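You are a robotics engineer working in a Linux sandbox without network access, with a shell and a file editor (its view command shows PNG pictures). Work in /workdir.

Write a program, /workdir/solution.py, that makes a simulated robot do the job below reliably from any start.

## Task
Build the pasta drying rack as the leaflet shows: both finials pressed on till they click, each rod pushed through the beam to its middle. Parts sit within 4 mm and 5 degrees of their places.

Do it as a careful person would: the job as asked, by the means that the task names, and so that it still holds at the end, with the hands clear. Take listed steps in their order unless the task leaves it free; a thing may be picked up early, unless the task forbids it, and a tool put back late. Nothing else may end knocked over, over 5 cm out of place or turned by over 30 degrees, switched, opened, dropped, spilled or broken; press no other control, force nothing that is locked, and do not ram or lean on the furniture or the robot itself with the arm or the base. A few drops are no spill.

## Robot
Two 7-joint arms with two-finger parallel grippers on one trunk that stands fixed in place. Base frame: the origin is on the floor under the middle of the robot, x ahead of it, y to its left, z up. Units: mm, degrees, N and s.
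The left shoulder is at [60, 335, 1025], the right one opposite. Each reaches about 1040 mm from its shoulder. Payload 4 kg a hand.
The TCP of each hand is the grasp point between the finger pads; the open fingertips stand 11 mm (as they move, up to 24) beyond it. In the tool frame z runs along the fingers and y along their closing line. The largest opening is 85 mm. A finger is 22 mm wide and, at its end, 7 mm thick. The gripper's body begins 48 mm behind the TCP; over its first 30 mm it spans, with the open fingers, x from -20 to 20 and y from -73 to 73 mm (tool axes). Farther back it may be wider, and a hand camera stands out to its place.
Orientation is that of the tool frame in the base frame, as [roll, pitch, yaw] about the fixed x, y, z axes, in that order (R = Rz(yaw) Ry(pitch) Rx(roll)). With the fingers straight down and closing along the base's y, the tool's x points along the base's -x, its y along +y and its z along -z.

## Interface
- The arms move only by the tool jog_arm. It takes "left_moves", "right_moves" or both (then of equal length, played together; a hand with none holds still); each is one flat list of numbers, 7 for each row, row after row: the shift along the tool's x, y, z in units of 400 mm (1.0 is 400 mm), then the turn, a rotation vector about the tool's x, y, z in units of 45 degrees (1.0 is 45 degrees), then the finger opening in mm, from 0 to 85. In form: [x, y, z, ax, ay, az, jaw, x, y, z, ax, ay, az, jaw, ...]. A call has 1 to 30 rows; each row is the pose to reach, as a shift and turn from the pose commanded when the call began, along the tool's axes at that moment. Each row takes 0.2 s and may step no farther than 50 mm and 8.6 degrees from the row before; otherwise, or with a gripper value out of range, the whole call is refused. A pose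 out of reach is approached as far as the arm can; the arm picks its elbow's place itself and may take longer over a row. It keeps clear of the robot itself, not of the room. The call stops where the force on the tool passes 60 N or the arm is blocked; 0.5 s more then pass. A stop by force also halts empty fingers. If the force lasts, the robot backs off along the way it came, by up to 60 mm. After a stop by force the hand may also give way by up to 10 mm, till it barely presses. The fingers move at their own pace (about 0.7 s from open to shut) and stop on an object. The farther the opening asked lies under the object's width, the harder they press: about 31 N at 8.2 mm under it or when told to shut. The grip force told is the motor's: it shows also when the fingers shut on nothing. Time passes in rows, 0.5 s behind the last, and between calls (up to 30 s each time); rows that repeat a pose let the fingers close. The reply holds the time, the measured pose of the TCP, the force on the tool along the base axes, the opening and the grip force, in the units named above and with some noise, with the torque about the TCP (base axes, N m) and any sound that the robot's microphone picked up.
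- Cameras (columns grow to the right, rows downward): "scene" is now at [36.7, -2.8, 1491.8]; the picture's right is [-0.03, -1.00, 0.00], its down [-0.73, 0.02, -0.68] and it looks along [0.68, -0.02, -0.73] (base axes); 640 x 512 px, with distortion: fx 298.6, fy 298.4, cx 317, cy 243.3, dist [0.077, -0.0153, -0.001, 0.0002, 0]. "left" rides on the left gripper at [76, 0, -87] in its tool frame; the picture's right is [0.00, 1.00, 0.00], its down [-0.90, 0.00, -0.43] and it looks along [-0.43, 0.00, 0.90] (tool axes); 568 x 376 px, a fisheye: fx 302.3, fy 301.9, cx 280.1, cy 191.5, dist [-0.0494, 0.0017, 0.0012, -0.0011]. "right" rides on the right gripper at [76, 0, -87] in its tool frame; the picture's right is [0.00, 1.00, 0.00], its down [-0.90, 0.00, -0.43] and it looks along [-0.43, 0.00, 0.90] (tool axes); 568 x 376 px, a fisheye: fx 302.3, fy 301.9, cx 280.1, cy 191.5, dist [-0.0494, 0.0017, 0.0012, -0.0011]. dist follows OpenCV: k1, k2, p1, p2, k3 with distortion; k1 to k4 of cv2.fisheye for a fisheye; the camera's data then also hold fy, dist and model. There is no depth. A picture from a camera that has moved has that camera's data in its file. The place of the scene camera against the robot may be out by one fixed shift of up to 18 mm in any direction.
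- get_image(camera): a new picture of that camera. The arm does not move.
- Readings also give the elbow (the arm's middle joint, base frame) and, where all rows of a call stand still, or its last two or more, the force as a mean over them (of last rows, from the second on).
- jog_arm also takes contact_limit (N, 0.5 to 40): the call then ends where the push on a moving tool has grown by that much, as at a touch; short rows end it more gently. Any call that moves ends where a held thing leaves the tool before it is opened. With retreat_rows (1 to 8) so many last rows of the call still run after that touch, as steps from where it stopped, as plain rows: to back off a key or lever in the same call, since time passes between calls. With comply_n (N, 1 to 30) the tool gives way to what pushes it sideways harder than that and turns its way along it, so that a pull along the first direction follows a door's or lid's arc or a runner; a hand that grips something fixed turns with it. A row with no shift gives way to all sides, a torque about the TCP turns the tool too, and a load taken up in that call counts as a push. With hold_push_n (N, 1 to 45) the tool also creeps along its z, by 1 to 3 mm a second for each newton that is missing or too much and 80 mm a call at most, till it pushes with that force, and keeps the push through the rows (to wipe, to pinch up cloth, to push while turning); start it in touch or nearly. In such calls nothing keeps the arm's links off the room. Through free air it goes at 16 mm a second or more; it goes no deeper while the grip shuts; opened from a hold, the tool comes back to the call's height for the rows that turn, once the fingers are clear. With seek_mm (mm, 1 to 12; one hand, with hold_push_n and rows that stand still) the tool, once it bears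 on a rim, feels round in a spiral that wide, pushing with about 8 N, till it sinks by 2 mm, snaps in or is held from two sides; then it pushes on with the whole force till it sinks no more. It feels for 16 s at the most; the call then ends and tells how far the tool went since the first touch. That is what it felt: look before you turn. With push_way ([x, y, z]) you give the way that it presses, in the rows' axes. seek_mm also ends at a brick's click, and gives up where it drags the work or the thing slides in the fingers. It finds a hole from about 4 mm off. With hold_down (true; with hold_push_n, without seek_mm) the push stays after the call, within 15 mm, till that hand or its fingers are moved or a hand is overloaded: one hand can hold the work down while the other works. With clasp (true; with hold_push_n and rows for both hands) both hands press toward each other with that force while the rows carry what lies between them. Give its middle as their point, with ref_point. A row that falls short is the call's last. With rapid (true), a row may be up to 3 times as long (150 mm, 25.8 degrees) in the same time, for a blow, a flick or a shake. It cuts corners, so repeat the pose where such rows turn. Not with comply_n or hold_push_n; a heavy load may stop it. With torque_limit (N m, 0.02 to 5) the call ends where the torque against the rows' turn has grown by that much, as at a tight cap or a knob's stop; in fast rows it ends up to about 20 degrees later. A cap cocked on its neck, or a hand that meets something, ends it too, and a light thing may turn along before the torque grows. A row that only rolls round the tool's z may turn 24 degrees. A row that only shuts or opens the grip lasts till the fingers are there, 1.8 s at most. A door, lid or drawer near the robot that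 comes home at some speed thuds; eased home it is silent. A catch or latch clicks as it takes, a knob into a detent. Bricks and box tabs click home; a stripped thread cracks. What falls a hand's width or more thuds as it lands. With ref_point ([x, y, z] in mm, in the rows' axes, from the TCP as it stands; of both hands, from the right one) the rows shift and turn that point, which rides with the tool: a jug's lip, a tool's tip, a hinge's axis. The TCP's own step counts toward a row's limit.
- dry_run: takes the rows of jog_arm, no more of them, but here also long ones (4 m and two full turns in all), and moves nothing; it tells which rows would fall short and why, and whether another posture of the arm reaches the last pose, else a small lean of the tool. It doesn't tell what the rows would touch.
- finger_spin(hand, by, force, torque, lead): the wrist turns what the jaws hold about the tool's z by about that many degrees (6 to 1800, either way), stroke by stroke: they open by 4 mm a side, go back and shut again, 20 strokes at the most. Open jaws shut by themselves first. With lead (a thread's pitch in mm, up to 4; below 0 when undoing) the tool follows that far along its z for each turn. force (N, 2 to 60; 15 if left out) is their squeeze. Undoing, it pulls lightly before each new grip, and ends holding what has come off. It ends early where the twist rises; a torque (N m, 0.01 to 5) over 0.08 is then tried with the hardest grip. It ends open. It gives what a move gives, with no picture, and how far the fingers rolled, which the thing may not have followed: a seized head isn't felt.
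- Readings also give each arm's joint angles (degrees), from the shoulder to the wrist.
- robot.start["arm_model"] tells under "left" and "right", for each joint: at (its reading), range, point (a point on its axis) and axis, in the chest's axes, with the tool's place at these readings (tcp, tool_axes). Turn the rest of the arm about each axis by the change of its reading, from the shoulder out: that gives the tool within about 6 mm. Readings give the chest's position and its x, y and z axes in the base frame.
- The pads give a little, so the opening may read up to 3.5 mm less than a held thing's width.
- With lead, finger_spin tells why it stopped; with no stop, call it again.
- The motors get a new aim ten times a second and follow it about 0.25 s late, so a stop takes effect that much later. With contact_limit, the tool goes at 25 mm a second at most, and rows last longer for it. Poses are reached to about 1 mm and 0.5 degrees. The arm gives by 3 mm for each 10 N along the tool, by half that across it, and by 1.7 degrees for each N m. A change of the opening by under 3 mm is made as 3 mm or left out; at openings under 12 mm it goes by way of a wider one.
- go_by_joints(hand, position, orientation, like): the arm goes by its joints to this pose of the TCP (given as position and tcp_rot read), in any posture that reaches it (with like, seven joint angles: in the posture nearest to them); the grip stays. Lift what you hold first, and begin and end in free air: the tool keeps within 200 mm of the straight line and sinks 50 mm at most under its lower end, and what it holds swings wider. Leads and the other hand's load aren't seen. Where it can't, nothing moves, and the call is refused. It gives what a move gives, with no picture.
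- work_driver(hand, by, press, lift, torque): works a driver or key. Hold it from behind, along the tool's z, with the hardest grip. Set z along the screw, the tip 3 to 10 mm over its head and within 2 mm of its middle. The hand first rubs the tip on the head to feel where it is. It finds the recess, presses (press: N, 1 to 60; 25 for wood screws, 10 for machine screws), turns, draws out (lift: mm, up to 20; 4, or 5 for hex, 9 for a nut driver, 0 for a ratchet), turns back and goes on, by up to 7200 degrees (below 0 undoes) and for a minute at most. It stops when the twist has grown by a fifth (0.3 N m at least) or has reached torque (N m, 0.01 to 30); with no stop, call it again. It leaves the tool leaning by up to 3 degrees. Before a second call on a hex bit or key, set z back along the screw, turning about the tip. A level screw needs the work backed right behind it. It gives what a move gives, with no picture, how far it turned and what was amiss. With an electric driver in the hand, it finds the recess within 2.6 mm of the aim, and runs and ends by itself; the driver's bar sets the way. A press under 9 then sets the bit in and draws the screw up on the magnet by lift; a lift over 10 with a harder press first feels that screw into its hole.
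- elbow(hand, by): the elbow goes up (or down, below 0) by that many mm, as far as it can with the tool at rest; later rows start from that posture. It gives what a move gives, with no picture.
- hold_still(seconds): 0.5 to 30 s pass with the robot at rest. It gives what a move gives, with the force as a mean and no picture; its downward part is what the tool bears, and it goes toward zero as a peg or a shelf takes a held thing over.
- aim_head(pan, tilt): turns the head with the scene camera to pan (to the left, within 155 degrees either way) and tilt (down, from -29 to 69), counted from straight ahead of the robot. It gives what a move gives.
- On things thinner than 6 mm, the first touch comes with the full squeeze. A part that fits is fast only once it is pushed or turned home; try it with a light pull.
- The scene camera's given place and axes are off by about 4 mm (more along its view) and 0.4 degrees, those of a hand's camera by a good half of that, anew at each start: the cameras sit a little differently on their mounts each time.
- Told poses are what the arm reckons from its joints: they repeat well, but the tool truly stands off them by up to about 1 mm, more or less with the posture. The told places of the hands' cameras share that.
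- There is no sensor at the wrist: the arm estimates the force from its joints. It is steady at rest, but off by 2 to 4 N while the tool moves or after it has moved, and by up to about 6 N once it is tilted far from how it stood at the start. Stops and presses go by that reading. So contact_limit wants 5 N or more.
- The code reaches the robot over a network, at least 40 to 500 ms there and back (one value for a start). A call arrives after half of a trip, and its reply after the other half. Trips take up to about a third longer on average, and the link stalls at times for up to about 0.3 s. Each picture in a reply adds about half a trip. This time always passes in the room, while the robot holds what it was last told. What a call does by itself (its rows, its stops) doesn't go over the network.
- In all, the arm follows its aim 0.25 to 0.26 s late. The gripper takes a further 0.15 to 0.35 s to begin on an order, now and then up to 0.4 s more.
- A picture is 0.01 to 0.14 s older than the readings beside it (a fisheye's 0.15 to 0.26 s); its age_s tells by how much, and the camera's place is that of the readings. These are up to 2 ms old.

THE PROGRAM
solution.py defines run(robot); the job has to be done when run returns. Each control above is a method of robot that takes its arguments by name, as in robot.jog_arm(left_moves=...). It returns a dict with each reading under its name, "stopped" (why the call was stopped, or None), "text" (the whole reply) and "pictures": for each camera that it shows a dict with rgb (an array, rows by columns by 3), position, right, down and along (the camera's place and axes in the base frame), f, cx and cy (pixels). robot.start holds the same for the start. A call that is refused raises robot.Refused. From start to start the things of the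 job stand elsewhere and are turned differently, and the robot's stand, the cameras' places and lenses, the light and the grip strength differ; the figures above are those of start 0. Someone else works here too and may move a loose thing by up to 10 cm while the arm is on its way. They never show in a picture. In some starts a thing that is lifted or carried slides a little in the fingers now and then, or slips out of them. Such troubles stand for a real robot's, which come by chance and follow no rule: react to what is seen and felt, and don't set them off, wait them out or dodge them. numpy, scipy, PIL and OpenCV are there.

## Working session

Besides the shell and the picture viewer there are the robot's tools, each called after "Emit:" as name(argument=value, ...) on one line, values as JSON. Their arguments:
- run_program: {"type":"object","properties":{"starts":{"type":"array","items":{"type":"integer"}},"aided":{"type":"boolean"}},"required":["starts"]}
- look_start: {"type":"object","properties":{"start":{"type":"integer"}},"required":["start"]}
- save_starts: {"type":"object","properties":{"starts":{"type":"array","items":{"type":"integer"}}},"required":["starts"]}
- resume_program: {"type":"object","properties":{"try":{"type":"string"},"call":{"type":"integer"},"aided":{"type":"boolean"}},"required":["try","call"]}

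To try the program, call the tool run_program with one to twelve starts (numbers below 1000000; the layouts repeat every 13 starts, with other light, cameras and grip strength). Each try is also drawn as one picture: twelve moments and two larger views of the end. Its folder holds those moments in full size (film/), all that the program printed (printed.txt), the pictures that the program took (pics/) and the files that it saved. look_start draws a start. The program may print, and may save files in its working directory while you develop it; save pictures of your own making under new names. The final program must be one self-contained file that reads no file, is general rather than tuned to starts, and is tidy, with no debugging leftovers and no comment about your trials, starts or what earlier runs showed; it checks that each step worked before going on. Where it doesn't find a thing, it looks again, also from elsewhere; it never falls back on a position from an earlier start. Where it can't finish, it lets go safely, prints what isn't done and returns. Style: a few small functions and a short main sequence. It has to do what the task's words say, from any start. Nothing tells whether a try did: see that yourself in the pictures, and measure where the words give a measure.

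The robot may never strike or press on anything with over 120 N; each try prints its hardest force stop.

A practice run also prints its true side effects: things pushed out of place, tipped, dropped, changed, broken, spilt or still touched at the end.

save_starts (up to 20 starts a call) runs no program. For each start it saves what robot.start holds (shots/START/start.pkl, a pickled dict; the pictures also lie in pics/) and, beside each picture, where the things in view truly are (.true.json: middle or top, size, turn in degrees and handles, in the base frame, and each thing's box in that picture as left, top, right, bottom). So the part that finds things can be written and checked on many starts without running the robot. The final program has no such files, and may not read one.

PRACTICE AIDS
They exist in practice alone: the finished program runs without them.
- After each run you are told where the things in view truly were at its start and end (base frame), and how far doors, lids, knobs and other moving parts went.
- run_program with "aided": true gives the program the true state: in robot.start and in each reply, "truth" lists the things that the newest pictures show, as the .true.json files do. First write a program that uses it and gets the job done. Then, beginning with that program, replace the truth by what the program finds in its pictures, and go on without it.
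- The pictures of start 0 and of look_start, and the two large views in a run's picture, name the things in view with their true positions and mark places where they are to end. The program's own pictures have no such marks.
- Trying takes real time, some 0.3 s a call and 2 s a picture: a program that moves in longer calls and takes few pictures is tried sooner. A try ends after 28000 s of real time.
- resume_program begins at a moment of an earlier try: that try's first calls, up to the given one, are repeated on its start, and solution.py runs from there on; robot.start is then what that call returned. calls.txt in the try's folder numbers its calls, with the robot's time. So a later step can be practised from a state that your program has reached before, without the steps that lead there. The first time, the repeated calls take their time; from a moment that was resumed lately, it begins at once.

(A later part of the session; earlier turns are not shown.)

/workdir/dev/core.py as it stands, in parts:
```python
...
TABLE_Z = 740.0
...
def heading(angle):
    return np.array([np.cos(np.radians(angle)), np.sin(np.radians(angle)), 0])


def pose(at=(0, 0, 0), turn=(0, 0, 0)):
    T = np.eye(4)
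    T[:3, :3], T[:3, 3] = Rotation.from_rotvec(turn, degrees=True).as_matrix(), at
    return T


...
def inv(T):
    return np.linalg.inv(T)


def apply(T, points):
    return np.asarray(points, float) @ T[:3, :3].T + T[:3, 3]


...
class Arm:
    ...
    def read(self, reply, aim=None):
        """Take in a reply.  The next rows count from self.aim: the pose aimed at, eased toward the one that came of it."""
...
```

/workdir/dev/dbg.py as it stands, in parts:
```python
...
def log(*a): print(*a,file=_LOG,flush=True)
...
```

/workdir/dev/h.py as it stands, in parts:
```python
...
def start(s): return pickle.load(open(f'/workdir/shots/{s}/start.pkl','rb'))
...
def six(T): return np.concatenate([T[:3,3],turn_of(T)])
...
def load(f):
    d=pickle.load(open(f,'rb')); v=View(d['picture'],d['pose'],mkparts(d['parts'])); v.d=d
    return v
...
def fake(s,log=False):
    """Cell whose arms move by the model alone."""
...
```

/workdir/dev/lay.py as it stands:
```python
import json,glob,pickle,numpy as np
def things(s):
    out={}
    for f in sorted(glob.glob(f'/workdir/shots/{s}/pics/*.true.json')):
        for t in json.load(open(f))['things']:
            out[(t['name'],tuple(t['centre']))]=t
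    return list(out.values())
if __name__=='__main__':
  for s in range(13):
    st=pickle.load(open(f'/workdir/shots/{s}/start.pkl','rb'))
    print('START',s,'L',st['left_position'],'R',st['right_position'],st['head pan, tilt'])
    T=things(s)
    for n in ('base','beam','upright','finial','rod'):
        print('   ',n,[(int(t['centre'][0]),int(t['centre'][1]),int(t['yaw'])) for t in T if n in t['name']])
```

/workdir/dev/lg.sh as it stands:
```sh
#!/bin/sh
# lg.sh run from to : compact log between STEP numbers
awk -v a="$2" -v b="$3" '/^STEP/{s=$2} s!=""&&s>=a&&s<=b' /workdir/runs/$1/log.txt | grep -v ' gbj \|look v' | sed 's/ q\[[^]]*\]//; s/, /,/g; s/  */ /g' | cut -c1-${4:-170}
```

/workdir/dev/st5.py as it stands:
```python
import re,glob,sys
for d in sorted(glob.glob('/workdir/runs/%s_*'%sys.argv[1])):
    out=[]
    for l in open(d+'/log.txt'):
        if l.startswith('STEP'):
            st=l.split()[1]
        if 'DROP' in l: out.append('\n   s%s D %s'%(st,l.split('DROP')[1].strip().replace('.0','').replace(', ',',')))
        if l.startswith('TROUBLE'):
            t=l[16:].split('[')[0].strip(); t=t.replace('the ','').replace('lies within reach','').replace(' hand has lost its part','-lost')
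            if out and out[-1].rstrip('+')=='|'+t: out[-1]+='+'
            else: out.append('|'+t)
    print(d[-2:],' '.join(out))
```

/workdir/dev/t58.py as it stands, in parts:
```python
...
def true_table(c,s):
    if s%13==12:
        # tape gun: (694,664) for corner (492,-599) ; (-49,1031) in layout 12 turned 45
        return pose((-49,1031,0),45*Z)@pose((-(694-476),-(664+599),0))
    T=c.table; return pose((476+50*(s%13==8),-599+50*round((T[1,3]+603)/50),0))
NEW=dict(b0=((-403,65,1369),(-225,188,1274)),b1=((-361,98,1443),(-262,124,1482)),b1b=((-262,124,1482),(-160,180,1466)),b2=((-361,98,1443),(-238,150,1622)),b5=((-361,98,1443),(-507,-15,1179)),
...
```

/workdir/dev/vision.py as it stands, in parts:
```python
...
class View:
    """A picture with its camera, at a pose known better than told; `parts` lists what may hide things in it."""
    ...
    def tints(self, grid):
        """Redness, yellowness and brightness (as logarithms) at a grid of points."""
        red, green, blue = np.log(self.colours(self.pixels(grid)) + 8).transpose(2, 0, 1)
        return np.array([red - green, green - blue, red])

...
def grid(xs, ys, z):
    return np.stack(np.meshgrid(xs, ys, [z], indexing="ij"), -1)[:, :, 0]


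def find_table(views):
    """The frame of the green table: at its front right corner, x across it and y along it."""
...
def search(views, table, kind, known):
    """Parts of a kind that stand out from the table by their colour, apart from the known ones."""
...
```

```bash
cd /workdir/dev; cat > t60.py <<'E'
from h import *
from t58 import true_table
rows=[]
for s in sorted(int(d.split('/')[-1]) for d in glob.glob('/workdir/shots/*')):
    c=fake(s); T=true_table(c,s); v=View(c.robot.start['pictures']['scene'])
    pl=apply(T,grid(np.arange(40,650,5),np.arange(30,1200,5),TABLE_Z)); t=v.tints(pl); g=t[1]-t[0]; ok=np.isfinite(g)
    fl=apply(T,grid(np.arange(-350,-40,5),np.arange(100,1200,5),TABLE_Z)); f=v.tints(fl)
    sel=ok&(t[0]<np.nanpercentile(t[0],35))
    print(s,'table y-r %.2f r %.2f'%(np.median(g[sel]),np.median(t[0][sel])),'floor y-r %.2f r %.2f'%(np.nanmedian(f[1]-f[0]),np.nanmedian(f[0])),end=' | ')
    if len(rows)%2: print()
    rows.append(s)
print()
for s in (64,65,50,73):
  for n in (4,5,6):
    v=load(glob.glob(f'/workdir/runs/0[23][19]_start{s}/v{n:03d}.pkl')[0]); c=fake(s); T=true_table(c,s)
    pl=apply(T,grid(np.arange(40,650,5),np.arange(30,1200,5),TABLE_Z)); t=v.tints(pl); g=t[1]-t[0]; sel=np.isfinite(g)&(t[0]<np.nanpercentile(t[0],35))&(t[2]>4.3)
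    print(s,n,'hand y-r %.2f r %.2f'%(np.median(g[sel]),np.median(t[0][sel])),end=' | ')
  print()
E
python t60.py
```

```text
0 table y-r 0.35 r -0.13 floor y-r 0.04 r 0.03 | 1 table y-r 0.33 r -0.08 floor y-r 0.04 r 0.07 | 
2 table y-r 0.36 r -0.05 floor y-r 0.06 r 0.11 | 3 table y-r 0.30 r -0.15 floor y-r -0.00 r 0.01 | 
4 table y-r 0.34 r -0.10 floor y-r 0.05 r 0.05 | 5 table y-r 0.38 r -0.09 floor y-r 0.08 r 0.07 | 
6 table y-r 0.32 r -0.09 floor y-r 0.03 r 0.06 | 7 table y-r 0.36 r -0.09 floor y-r 0.07 r 0.06 | 
8 table y-r 0.34 r -0.09 floor y-r 0.05 r 0.07 | 9 table y-r 0.32 r -0.07 floor y-r 0.03 r 0.09 | 
10 table y-r 0.36 r -0.11 floor y-r 0.05 r 0.06 | 11 table y-r 0.36 r -0.14 floor y-r 0.06 r 0.02 | 
12 table y-r 0.34 r -0.14 floor y-r 0.04 r 0.01 | 38 table y-r 0.36 r -0.12 floor y-r 0.05 r 0.04 | 
39 table y-r 0.36 r -0.14 floor y-r 0.06 r 0.03 | 40 table y-r 0.29 r -0.06 floor y-r 0.00 r 0.09 | 
41 table y-r 0.38 r -0.15 floor y-r 0.07 r 0.02 | 42 table y-r 0.32 r -0.17 floor y-r 0.01 r -0.00 | 
43 table y-r 0.34 r -0.17 floor y-r 0.03 r -0.00 | 44 table y-r 0.29 r -0.04 floor y-r -0.00 r 0.11 | 
45 table y-r 0.34 r -0.12 floor y-r 0.05 r 0.04 | 46 table y-r 0.36 r -0.12 floor y-r 0.06 r 0.03 | 
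47 table y-r 0.38 r -0.09 floor y-r 0.08 r 0.07 | 48 table y-r 0.31 r -0.10 floor y-r 0.01 r 0.06 | 
49 table y-r 0.35 r -0.17 floor y-r 0.04 r -0.00 | 50 table y-r 0.34 r -0.11 floor y-r 0.04 r 0.05 | 
52 table y-r 0.36 r -0.07 floor y-r 0.07 r 0.09 | 56 table y-r 0.37 r -0.13 floor y-r 0.06 r 0.04 | 
59 table y-r 0.42 r -0.25 floor y-r 0.10 r -0.09 | 60 table y-r 0.35 r -0.15 floor y-r 0.05 r 0.02 | 
61 table y-r 0.34 r -0.09 floor y-r 0.04 r 0.08 | 62 table y-r 0.38 r -0.12 floor y-r 0.07 r 0.04 | 
63 table y-r 0.31 r -0.14 floor y-r 0.02 r 0.02 | 64 table y-r 0.28 r -0.10 floor y-r -0.02 r 0.06 | 
65 table y-r 0.32 r -0.09 floor y-r 0.02 r 0.08 | 66 table y-r 0.34 r -0.12 floor y-r 0.04 r 0.04 | 
67 table y-r 0.32 r -0.10 floor y-r 0.02 r 0.06 | 68 table y-r 0.35 r -0.11 floor y-r 0.05 r 0.05 | 
69 table y-r 0.34 r -0.11 floor y-r 0.05 r 0.05 | 70 table y-r 0.31 r -0.14 floor y-r 0.01 r 0.03 | 
71 table y-r 0.35 r -0.11 floor y-r 0.04 r 0.06 | 72 table y-r 0.31 r -0.05 floor y-r 0.01 r 0.11 | 
73 table y-r 0.34 r -0.11 floor y-r 0.05 r 0.04 | 
64 4 hand y-r 0.23 r -0.12 | 64 5 hand y-r 0.23 r -0.11 | 64 6 hand y-r 0.23 r -0.12 | 
65 4 hand y-r 0.30 r -0.07 | 65 5 hand y-r 0.30 r -0.07 | 65 6 hand y-r 0.30 r -0.09 | 
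50 4 hand y-r 0.33 r -0.09 | 50 5 hand y-r 0.33 r -0.09 | 50 6 hand y-r 0.32 r -0.00 | 
73 4 hand y-r 0.32 r -0.05 | 73 5 hand y-r 0.32 r -0.05 | 73 6 hand y-r 0.33 r -0.09 | 
```

```bash
cd /workdir/dev; python - <<'E'
s=open('t58.py').read()
s=s.replace("-599+50*round((T[1,3]+603)/50)","-599-50*[0,1,0,0,1,1,0,2,0,0,2,0][s%13]").replace("T=c.table; ","")
open('t58.py','w').write(s)
E
cat > t61.py <<'E'
from h import *
from t58 import true_table
def ft(views,d=0.15):
    plane, points = grid(np.arange(-400, 1600, 5), np.arange(-1000, 1600, 5), TABLE_Z), []
    for view in views:
        red, yellow, _ = ndimage.gaussian_filter(view.tints(plane), (0, 1, 1))
        green = yellow - 2 * red
        patches, _ = ndimage.label(ndimage.binary_opening(green > max(np.nanpercentile(green, 95) - d, 0.15), iterations=2))
        points += list(plane[(patches > 0) & (np.bincount(patches.ravel())[patches] > 300)])
    points = np.array(points)
    yaw = min(np.arange(-80, 80, 0.25), key=lambda angle: np.ptp(points @ heading(angle)))
    local = apply(pose(turn=-yaw * Z), points)
    return pose(turn=yaw * Z) @ pose(local.min(0) * (1, 1, 0)),np.ptp(local[:,0]),len(points)
S={d:[] for d in (0.15,0.2,0.25)}; H={d:[] for d in S}
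for dd in sorted(glob.glob('/workdir/runs/02[679]_*')+glob.glob('/workdir/runs/031_*')):
    s=int(dd.split('start')[1]); L=open(dd+'/log.txt').read(); ns=[int(n) for n in re.findall(r'look v(\d+)',L)[:3]]
    vs=[load(f'{dd}/v{n:03d}.pkl') for n in ns]; T=true_table(None,s)
    sc=[]
    for f in sorted(glob.glob(dd+'/pics/*_scene.png'))[:2]:
        j=json.load(open(f[:-3]+'json')); j['rgb']=cv2.imread(f)[...,::-1]; sc.append(View(j))
    for d in S:
        for store,views in((S,sc),(H,vs)):
            F,w,n=ft(views,d); store[d].append((s,*six(inv(T)@F)[[0,1,5]],w,n))
    F=find_table(sc); S.setdefault('old',[]) if 0 else None
for name,store in(('scene',S),('hand',H)):
    for d,v in store.items():
        v=np.array(v); print(name,d,'mean',v[:,1:].mean(0),'min',v[:,1:].min(0),'max',v[:,1:].max(0))
E
python t61.py
```

```text
scene 0.15 mean [    1.06    -1.01    -0.11   716.2  37480.79] min [  -19.73   -26.      -0.5    704.32 29064.  ] max [   19.      19.28     0.5    733.44 45575.  ]
scene 0.2 mean [   -1.93    -3.14    -0.14   722.51 39458.81] min [  -24.24   -31.      -0.75   709.71 30993.  ] max [   19.      16.99     0.5    736.11 47755.  ]
scene 0.25 mean [   -4.21    -5.8     -0.15   727.93 41181.02] min [  -24.27   -28.89    -0.75   715.   31340.  ] max [   14.      14.53     0.5    745.   49641.  ]
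hand 0.15 mean [   14.69     2.77    -0.12   693.65 52016.73] min [    3.27    -6.      -0.5    685.   43775.  ] max [   19.     9.     0.   710. 56680.]
hand 0.2 mean [   12.49     0.17    -0.13   699.31 54189.9 ] min [    3.25   -11.      -0.5    689.43 45834.  ] max [   19.       6.46     0.     715.   58639.  ]
hand 0.25 mean [   10.88    -2.06    -0.16   704.19 55938.33] min [    3.22   -16.      -0.5    695.   47649.  ] max [   15.26     4.89     0.25   720.   60157.  ]
```

```bash
cd /workdir; grep -h -o 'stopped ([a-z ]*): [^;{]*' runs/*/log.txt runs/*/printed.txt | sed 's/[0-9.]\+/N/g' | sort | uniq -c | sort -rn | head -20; python dev/st5.py 031; sh dev/lg.sh 031_start65 5 13 | grep -n 'STEP\|TROUBLE\|start_rod' | head -60
```

```text
     19 stopped (right hand): the arm was blocked (upper arm on something outside)
      7 stopped (right hand): the arm was blocked
62 
63 
64 |left-lost
65 |rod does not go in
66 |right-lost
67 |finial is not where it was |left-lost
68 |upright is not where it was
69 
70 
71 
72 
73 
1:STEP 5 rod 167
25: > start_rod
29: < start_rod True
42:STEP 6 rod 198
66: > start_rod
70: < start_rod True
83:STEP 7 rod 230
107: > start_rod
111: < start_rod True
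124:STEP 8 rod 260
148: > start_rod
152: < start_rod True
165:STEP 9 rod 290
189: > start_rod
192: < start_rod False
200: > start_rod
203: < start_rod False
211: > start_rod
214: < start_rod False
222: > start_rod
225: < start_rod False
233: > start_rod
236: < start_rod False
244: > start_rod
247: < start_rod False
255: > start_rod
258: < start_rod False
266: > start_rod
269: < start_rod False
277: > start_rod
280: < start_rod False
288: > start_rod
291: < start_rod False
299: > start_rod
302: < start_rod False
310: > start_rod
313: < start_rod False
315:TROUBLE Trouble the rod does not go in ['insert']
355:STEP 9 rod 417
366: > start_rod
369: < start_rod False
377: > start_rod
380: < start_rod False
388: > start_rod
392: < start_rod True
427:STEP 10 rod 466
451: > start_rod
455: < start_rod True
468:STEP 11 rod 495
492: > start_rod
495: < start_rod False
503: > start_rod
506: < start_rod False
514: > start_rod
517: < start_rod False
525: > start_rod
528: < start_rod False
536: > start_rod
540: < start_rod True
580:STEP 12 rod 572
```

```bash
cd /workdir; sh dev/lg.sh 031_start65 9 9 230 | sed 's/ X .*//; s/ | fin [^|]*//g' | sed -n '1,62p'; echo ....;  sh dev/lg.sh 031_start65 9 9 230 | sed 's/ X .*//; s/ | fin [^|]*//g' | tail -75 | head -45
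```

```text
STEP 9 rod 290
 > plan_taking
 < plan_taking ('right',(55,25,0),[671.4,-364.0,756.0,0.0,-0.0,38.4],[0.0,0.0,0.0],'')
 581.5 r move [714.4,-330.0,807.3] F[0.1,0.7,-0.6] w28.1/0.1 e[-0.3,0.1,0.1,0.0,0.1,-0.5] 
 > refine
 fit v49 rod s4 share 1.00 d[-0.4,0.3,0.2,0.0,-0.0,-0.1] at [671.0,-363.7,756.2] 0.0s
 fit v49 rod s4 share 0.99 d[-0.5,0.1,2.5,0.2,-0.3,-0.1] at [670.9,-363.8,758.5] 0.0s
 fit v49 rod s4 share 0.99 d[-0.4,0.3,0.2,0.0,-0.0,-0.1] at [671.0,-363.7,756.2] 0.0s
 fit v49 rod s4 share 0.76 d[0.6,0.5,0.1,0.0,-0.0,-0.0] at [672.1,-363.4,746.1] 0.0s
 < refine (np.float64(1.0),True,[671.0,-364.0,756.0,0.0,-0.0,38.0])
 584.1 r move [714.4,-330.4,808.1] F[0.3,1.0,-0.5] w28.1/0.1 e[-0.1,0.8,-0.5,-0.3,0.1,-0.0] 
 586.4 r move [713.4,-329.6,769.3] F[0.6,-0.5,1.5] w28.1/0.0 e[-0.7,-0.5,0.1,-0.2,0.1,-0.0] cl 
 587.7 r move [713.5,-329.4,769.8] F[0.7,-0.4,1.6] w11.5/24.5 
 589.9 r move [713.8,-329.5,860.3] F[0.3,0.2,-0.4] w11.5/25.2 e[0.0,-0.3,-0.7,0.2,0.1,-0.2] 
 595.5 r move [702.0,-119.7,997.7] F[0.6,0.1,0.4] w11.5/24.6 e[-0.6,-0.5,0.7,-0.0,-0.1,0.2] 
 fit v50 base+5 s2 share 0.87 d[0.2,0.9,0.8,0.1,-0.0,-0.3] at [795.1,-80.9,754.3] 0.2s
 fit v50 base+5 s6 share 0.86 d[0.3,0.9,0.9,0.1,-0.0,-0.3] at [795.1,-80.9,754.4] 0.2s
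 fit v50 rod s7 share 0.79 d[-0.1,-0.1,-0.7,0.0,1.8,0.0] at [646.9,-118.9,984.6] 0.0s
 > line_up
 599.3 r move [727.0,-104.2,944.0] F[-0.2,-0.2,0.3] w11.5/25.6 e[-0.7,0.1,0.6,0.2,-0.2,-0.0] 
 fit v51 base+5 s2 share 0.93 d[-0.5,-0.0,0.8,0.1,-0.0,-0.1] at [794.7,-80.9,754.3] 0.2s
 fit v51 base+5 s6 share 0.93 d[-0.5,-0.0,0.9,0.1,-0.0,-0.1] at [794.6,-80.9,754.4] 0.2s
 fit v51 rod s7 share 0.86 d[-0.3,-0.0,0.7,-0.0,0.4,0.0] at [671.3,-103.1,931.4] 0.0s
 602.2 r move [732.1,-105.3,945.5] F[0.0,-0.1,-0.3] w11.5/25.2 e[0.1,1.1,-0.2,0.2,0.2,0.0] 
 > start_rod
 603.8 r move [745.5,-103.2,946.2] F[-2.6,-0.7,0.6] w11.5/24.4 e[-1.2,-0.5,-1.0,0.2,0.1,-0.0] cl 
 fit v52 beam+2 s1 share 0.90 d[0.6,0.3,0.7,0.0,2.5,0.1] at [803.1,-80.6,933.4] 0.1s
 < start_rod False
 606.8 r move [726.8,-103.8,945.8] F[1.5,0.4,0.2] w11.5/25.3 e[-0.2,-0.6,-0.1,-0.2,-0.2,-0.1] 
 > line_up
 607.7 r move [727.0,-103.9,945.6] F[1.6,0.5,0.3] w11.5/24.5 e[-0.1,-0.5,0.1,-0.2,-0.2,-0.1] 
 fit v53 base+5 s2 share 0.91 d[-0.2,0.1,0.7,0.1,0.1,0.0] at [794.5,-80.8,754.2] 0.1s
 fit v53 base+5 s6 share 0.91 d[-0.2,0.1,0.7,0.1,0.1,0.0] at [794.5,-80.8,754.2] 0.2s
 fit v53 rod s7 share 0.89 d[-0.1,-0.0,0.6,-0.0,-0.1,0.1] at [671.5,-102.8,932.7] 0.0s
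 610.6 r move [732.2,-104.3,945.5] F[1.2,0.3,-0.3] w11.5/25.8 e[-0.2,0.3,0.6,-0.2,-0.2,-0.0] 
 > start_rod
 612.1 r move [745.9,-103.7,947.2] F[-2.2,-0.2,2.9] w11.5/24.6 e[-0.7,-0.1,-1.5,0.3,0.0,0.0] cl 
 fit v54 beam+2 s1 share 0.87 d[0.6,0.2,0.6,0.0,2.1,0.1] at [802.0,-80.6,933.2] 0.1s
 < start_rod False
 615.0 r move [727.5,-104.5,945.0] F[1.6,0.1,0.4] w11.5/24.4 e[-0.1,0.4,1.2,-0.3,-0.2,0.1] 
 > line_up
 615.9 r move [727.6,-104.8,947.4] F[1.7,0.1,0.6] w11.5/24.3 e[0.3,0.1,0.4,-0.3,-0.1,0.0] 
 fit v55 base+5 s2 share 0.92 d[0.1,-0.3,0.8,0.0,0.0,-0.0] at [794.6,-81.1,754.3] 0.2s
 fit v55 base+5 s6 share 0.92 d[0.1,-0.3,0.9,0.1,0.0,-0.0] at [794.6,-81.1,754.4] 0.2s
 fit v55 rod s7 share 0.88 d[0.1,-0.0,-0.6,0.0,0.6,0.0] at [672.1,-103.5,934.0] 0.0s
 618.8 r move [732.9,-105.0,946.5] F[1.3,0.0,0.7] w11.5/24.6 e[0.5,0.6,0.7,-0.1,0.4,0.1] 
 > start_rod
 620.3 r move [746.8,-103.7,948.1] F[-3.2,-0.4,2.3] w11.5/24.2 e[0.1,-0.5,-1.0,0.1,0.0,0.3] cl 
 fit v56 beam+2 s1 share 0.87 d[0.5,0.2,0.4,0.1,2.4,0.1] at [802.6,-80.8,933.1] 0.1s
 < start_rod False
 623.1 r move [727.2,-104.8,946.4] F[0.4,-1.3,0.1] w11.5/24.9 e[-0.2,0.2,0.7,0.0,0.0,0.3] 
 > line_up
 624.1 r move [727.9,-104.1,943.9] F[0.6,-1.7,0.5] w11.5/25.0 e[0.6,0.2,0.6,0.0,0.0,0.3] 
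 fit v57 base+5 s2 share 0.92 d[0.0,0.3,0.6,0.1,0.0,0.0] at [794.6,-80.7,754.1] 0.1s
 fit v57 base+5 s6 share 0.92 d[0.0,0.3,0.6,0.1,0.1,0.0] at [794.6,-80.7,754.1] 0.1s
 fit v57 rod s7 share 0.88 d[0.1,0.0,0.0,-0.0,-0.7,0.0] at [672.3,-102.9,931.8] 0.0s
 626.9 r move [732.4,-104.1,943.4] F[0.4,-0.7,0.9] w11.5/24.6 e[0.0,0.6,0.5,-0.3,-0.3,0.1] 
 > start_rod
 628.5 r move [745.7,-102.7,944.0] F[-2.3,0.2,0.5] w11.5/24.8 e[-1.3,-0.3,-0.5,0.0,0.2,-0.1] cl 
 fit v58 beam+2 s1 share 0.89 d[0.5,0.3,1.0,0.0,2.6,0.0] at [803.3,-80.4,933.4] 0.1s
 < start_rod False
 631.5 r move [727.8,-103.3,944.3] F[1.9,0.7,0.9] w11.5/24.3 e[0.7,-0.6,0.1,0.0,0.2,-0.1] 
....
 fit v76 rod s4 share 0.76 d[8.5,-11.0,1.1,-0.0,-0.0,-0.3] at [708.5,-403.5,747.1] 0.0s
 < refine (np.float64(0.73),True,[702.0,-395.0,756.0,0.0,-0.0,39.0])
 SURVEY [793.9,-83.0,753.2,0.0,-0.0,2.7] [('rod',748.0,-464.0,756.0),('rod',720.0,-433.0,756.0),('rod',702.0,-395.0,756.0)]
STEP 9 rod 417
 740.0 r move [701.9,-104.0,1000.0] F[1.3,-0.6,0.0] w11.5/24.8 e[-0.1,-0.0,0.2,-0.1,-0.1,0.1] 
 fit v78 base+5 s2 share 0.84 d[1.3,2.1,0.8,0.1,0.0,0.1] at [795.2,-80.9,754.3] 0.2s
 fit v78 base+5 s6 share 0.84 d[1.3,2.2,0.9,0.1,0.0,0.1] at [795.2,-80.8,754.4] 0.2s
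 fit v78 rod s7 share 0.86 d[-0.1,-0.0,-0.5,0.0,1.1,-0.0] at [646.7,-106.3,986.1] 0.0s
 > line_up
 743.8 r move [728.1,-101.2,946.2] F[1.3,-0.9,1.5] w11.5/24.6 e[0.5,0.1,-0.2,0.3,0.2,-0.1] 
 fit v79 base+5 s2 share 0.93 d[0.3,0.2,0.8,0.1,-0.0,-0.1] at [795.5,-80.7,754.3] 0.1s
 fit v79 base+5 s6 share 0.92 d[0.3,0.2,0.9,0.1,-0.0,-0.0] at [795.4,-80.8,754.4] 0.1s
 fit v79 rod s7 share 0.86 d[-0.2,0.0,0.6,-0.0,-0.1,0.0] at [672.6,-103.9,932.5] 0.0s
 746.6 r move [732.5,-100.4,946.2] F[0.8,-1.4,0.6] w11.5/24.6 e[-0.3,-0.3,0.1,0.3,-0.0,-0.1] 
 > start_rod
 748.1 r move [747.1,-99.8,948.2] F[-2.0,-0.3,3.4] w11.5/24.5 e[0.1,-0.2,-1.9,0.3,0.1,-0.1] cl 
 fit v80 beam+2 s1 share 0.86 d[-0.1,-0.7,0.1,0.0,2.5,0.0] at [803.3,-81.4,932.8] 0.1s
 < start_rod False
 751.1 r move [728.1,-100.7,945.2] F[0.4,0.3,-0.1] w11.5/24.3 e[-0.2,-0.2,1.3,-0.1,-0.0,-0.3] 
 > line_up
 752.1 r move [728.0,-100.7,946.5] F[0.3,0.4,0.1] w11.5/25.0 e[0.2,-0.2,0.0,-0.0,-0.0,-0.3] 
 fit v81 base+5 s2 share 0.90 d[-0.3,0.3,0.6,0.1,-0.0,0.0] at [795.2,-80.4,754.1] 0.1s
 fit v81 base+5 s6 share 0.90 d[-0.3,0.3,0.6,0.1,-0.0,0.0] at [795.2,-80.5,754.1] 0.1s
 fit v81 rod s7 share 0.86 d[-0.1,-0.0,0.4,0.0,-0.3,-0.0] at [672.5,-103.4,932.6] 0.0s
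 755.0 r move [732.3,-99.8,945.8] F[0.6,0.2,0.3] w11.5/24.7 e[-0.3,-0.6,0.7,-0.2,0.2,0.4] 
 > start_rod
 756.5 r move [746.6,-99.4,947.9] F[-3.5,-0.1,3.5] w11.5/24.2 e[-0.2,-0.3,-1.5,0.0,0.1,0.1] cl 
 fit v82 beam+2 s1 share 0.83 d[0.1,-0.4,-0.0,-0.0,2.5,-0.0] at [802.9,-80.7,932.4] 0.1s
 < start_rod False
 759.4 r move [727.0,-101.2,945.7] F[0.9,0.1,0.5] w11.5/24.5 e[-0.7,0.5,0.6,0.0,0.1,0.1] 
 > line_up
 760.3 r move [727.6,-100.2,947.5] F[0.8,0.3,0.1] w11.5/25.7 e[-0.0,-0.4,0.6,0.0,0.0,0.1] 
 fit v83 base+5 s2 share 0.90 d[-0.3,0.0,0.7,0.1,0.0,-0.0] at [794.9,-80.4,754.2] 0.2s
 fit v83 base+5 s6 share 0.91 d[-0.3,-0.0,0.7,0.1,0.0,-0.0] at [794.9,-80.5,754.2] 0.2s
 fit v83 rod s7 share 0.84 d[0.1,0.0,-0.3,0.0,-0.0,-0.0] at [672.2,-102.6,933.6] 0.0s
 763.2 r move [732.5,-101.5,947.1] F[1.2,0.0,-0.4] w11.5/24.8 e[-0.2,1.1,0.8,0.0,0.1,0.1] 
 > start_rod
 764.7 r move [747.8,-99.7,947.4] F[0.7,0.2,-0.9] w11.5/24.6 e[0.3,0.0,0.7,0.0,0.1,0.1] cl 
 fit v84 beam+2 s1 share 0.80 d[-0.1,0.0,0.4,-0.0,0.1,0.0] at [795.1,-80.6,933.2] 0.1s
 767.8 r move [756.6,-100.2,947.3] F[0.6,0.5,-0.9] w11.5/24.9 e[0.0,0.9,0.7,0.0,0.1,0.1] cl 
 < start_rod True
 769.1 r move [756.7,-99.5,948.1] F[1.0,0.6,-0.5] w23.5/0.0 
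 771.4 r move [714.3,-102.1,1049.3] F[0.8,0.7,0.1] w23.5/0.0 e[0.7,-0.4,-0.4,-0.0,0.1,-0.0] 
 fit v85 base+5 s2 share 0.89 d[0.7,0.2,1.0,0.1,0.0,0.0] at [795.6,-80.2,754.5] 0.2s
 fit v85 base+5 s6 share 0.90 d[0.7,0.2,1.0,0.2,0.0,0.1] at [795.6,-80.2,754.5] 0.1s
```

```bash
cd /workdir; cat > dev/st6.py <<'E'
import re,glob,sys,collections
C=collections.defaultdict(list)
for pat in sys.argv[1:]:
  for d in sorted(glob.glob('/workdir/runs/%s_*'%pat)):
    n=0; grip=None
    for l in open(d+'/log.txt'):
        if '< plan_taking (' in l: m=re.search(r"\('(\w+)', \(([-\d]+), ([-\d]+)",l); grip=(m[1][0],int(m[2]),int(m[3]))
        if l.startswith('STEP'): kind=l.split()[2]; n=0; st=l.split()[1]
        if '< start_rod' in l or '< press ' in l:
            n+=1
            ok='True' in l or ('press' in l and float(re.sub(r'np.float64\(|\)','',l.split()[-1]))<8)
            if ok: C[kind,grip].append((n,d[-2:])); n=0
        if l.startswith('TROUBLE') and 'go in' in l: C[kind,grip].append((13,d[-2:]))
for k,v in sorted(C.items(),key=str):
    print(k,len(v),'first',sum(n==1 for n,_ in v),' '.join(f'{s}:{n}' for n,s in v if n>1))
E
python dev/st6.py 026 027 029 031
```

```text
Traceback (most recent call last):
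  File "/workdir/dev/st6.py", line 7, in <module>
    if '< plan_taking (' in l: m=re.search(r"\('(\w+)', \(([-\d]+), ([-\d]+)",l); grip=(m[1][0],int(m[2]),int(m[3]))
                                                                                        ~^^^
TypeError: 'NoneType' object is not subscriptable
```

```bash
cd /workdir; grep -h -m2 '< plan_taking' runs/026_start26/log.txt runs/029_start50/log.txt; sed -i "s/m=re.search(r\"\\\\('(\\\\w+)', \\\\((\[-\\\\d\]+), (\[-\\\\d\]+)\",l)/m=re.search(r\"'(\\\\w+)', \\\\(?([-\\\\d]+), ([-\\\\d]+)\",l)/" dev/st6.py; sed -n 7p dev/st6.py; python dev/st6.py 026 027 029 031
```

```text
  < plan_taking ('left', (-15, 32, 15), [583.7, 105.7, 753.8, -64.4, 72.3, 64.4])
  < plan_taking ('right', (-15, 32, 15), [583.7, -139.5, 753.9, 71.1, 68.1, -71.1])
  < plan_taking ('left', (-15, 32, 15), [605.8, 127.2, 753.8, -76.2, 64.5, 76.2], [0.0, 0.0, 0.0], '')
  < plan_taking ('right', (-15, 32, 15), [546.9, -159.6, 753.8, 62.3, 73.5, -62.3], [0.0, 0.0, 0.0], '')
        if '< plan_taking (' in l: m=re.search(r"'(\w+)', \(?([-\d]+), ([-\d]+)",l); grip=(m[1][0],int(m[2]),int(m[3]))Traceback (most recent call last):
  File "/workdir/dev/st6.py", line 7, in <module>
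    if '< plan_taking (' in l: m=re.search(r"'(\w+)', \(?([-\d]+), ([-\d]+)",l); grip=(m[1][0],int(m[2]),int(m[3]))
                                                                                       ~^^^
TypeError: 'NoneType' object is not subscriptable
```

```bash
cd /workdir; grep -h '< plan_taking (' runs/02[679]_*/log.txt runs/031*/log.txt | grep -v "'[a-z]*', (\?[-0-9]*, [-0-9]*" | head -3; python - <<'E'
s=open('/workdir/dev/st6.py').read()
s=s.replace("grip=(m[1][0],int(m[2]),int(m[3]))","grip=m and (m[1][0],int(m[2]),int(m[3]))")
open('/workdir/dev/st6.py','w').write(s)
E
python dev/st6.py 026 027 029 031
```

```text
  < plan_taking ('right', (-80.5, 0, 15.0), [676.8, 94.7, 755.0, 0.1, 0.0, -167.4], [0.0, 12.0, 0.0], 'relay')
('beam', ('l', -10, 10)) 2 first 2 
('beam', ('l', -10, 30)) 4 first 4 
('beam', ('l', -10, 45)) 6 first 6 
('beam', ('r', -10, 10)) 17 first 17 
('beam', ('r', -10, 30)) 2 first 2 
('beam', ('r', -10, 45)) 6 first 6 
('finial', ('l', -12, 32)) 1 first 1 
('finial', ('l', 0, 35)) 39 first 39 
('finial', ('l', 0, 48)) 4 first 4 
('finial', ('r', -6, 15)) 1 first 1 
('finial', ('r', 0, 35)) 25 first 25 
('finish', ('r', 55, 25)) 2 first 2 
('rod', ('l', -72, 47)) 20 first 15 63:2 63:3 63:3 64:5 68:2
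('rod', ('l', -72, 54)) 85 first 72 27:2 41:3 55:2 57:2 63:3 63:3 63:3 64:3 68:3 68:3 68:3 69:2 69:3
('rod', ('l', 55, 25)) 6 first 1 64:3 64:5 64:3 64:3 64:3
('rod', ('r', -72, 47)) 54 first 44 28:3 30:2 35:3 39:3 39:2 41:3 41:3 66:5 71:2 72:2
('rod', ('r', -72, 54)) 47 first 38 30:2 30:2 57:2 62:2 62:3 66:2 66:3 69:5 71:2
('rod', ('r', 54, 45)) 2 first 1 39:13
('rod', ('r', 55, 25)) 16 first 8 39:5 49:3 62:5 62:2 65:13 65:3 65:5 65:5
('rod', ('r', 57, 8)) 1 first 1 
('upright', ('l', -15, 32)) 21 first 20 54:2
('upright', ('l', -15, 45)) 26 first 22 46:2 49:2 66:2 67:2
('upright', ('r', -15, 32)) 31 first 27 30:2 39:2 49:13 72:3
('upright', ('r', -15, 45)) 10 first 8 57:2 70:2
```

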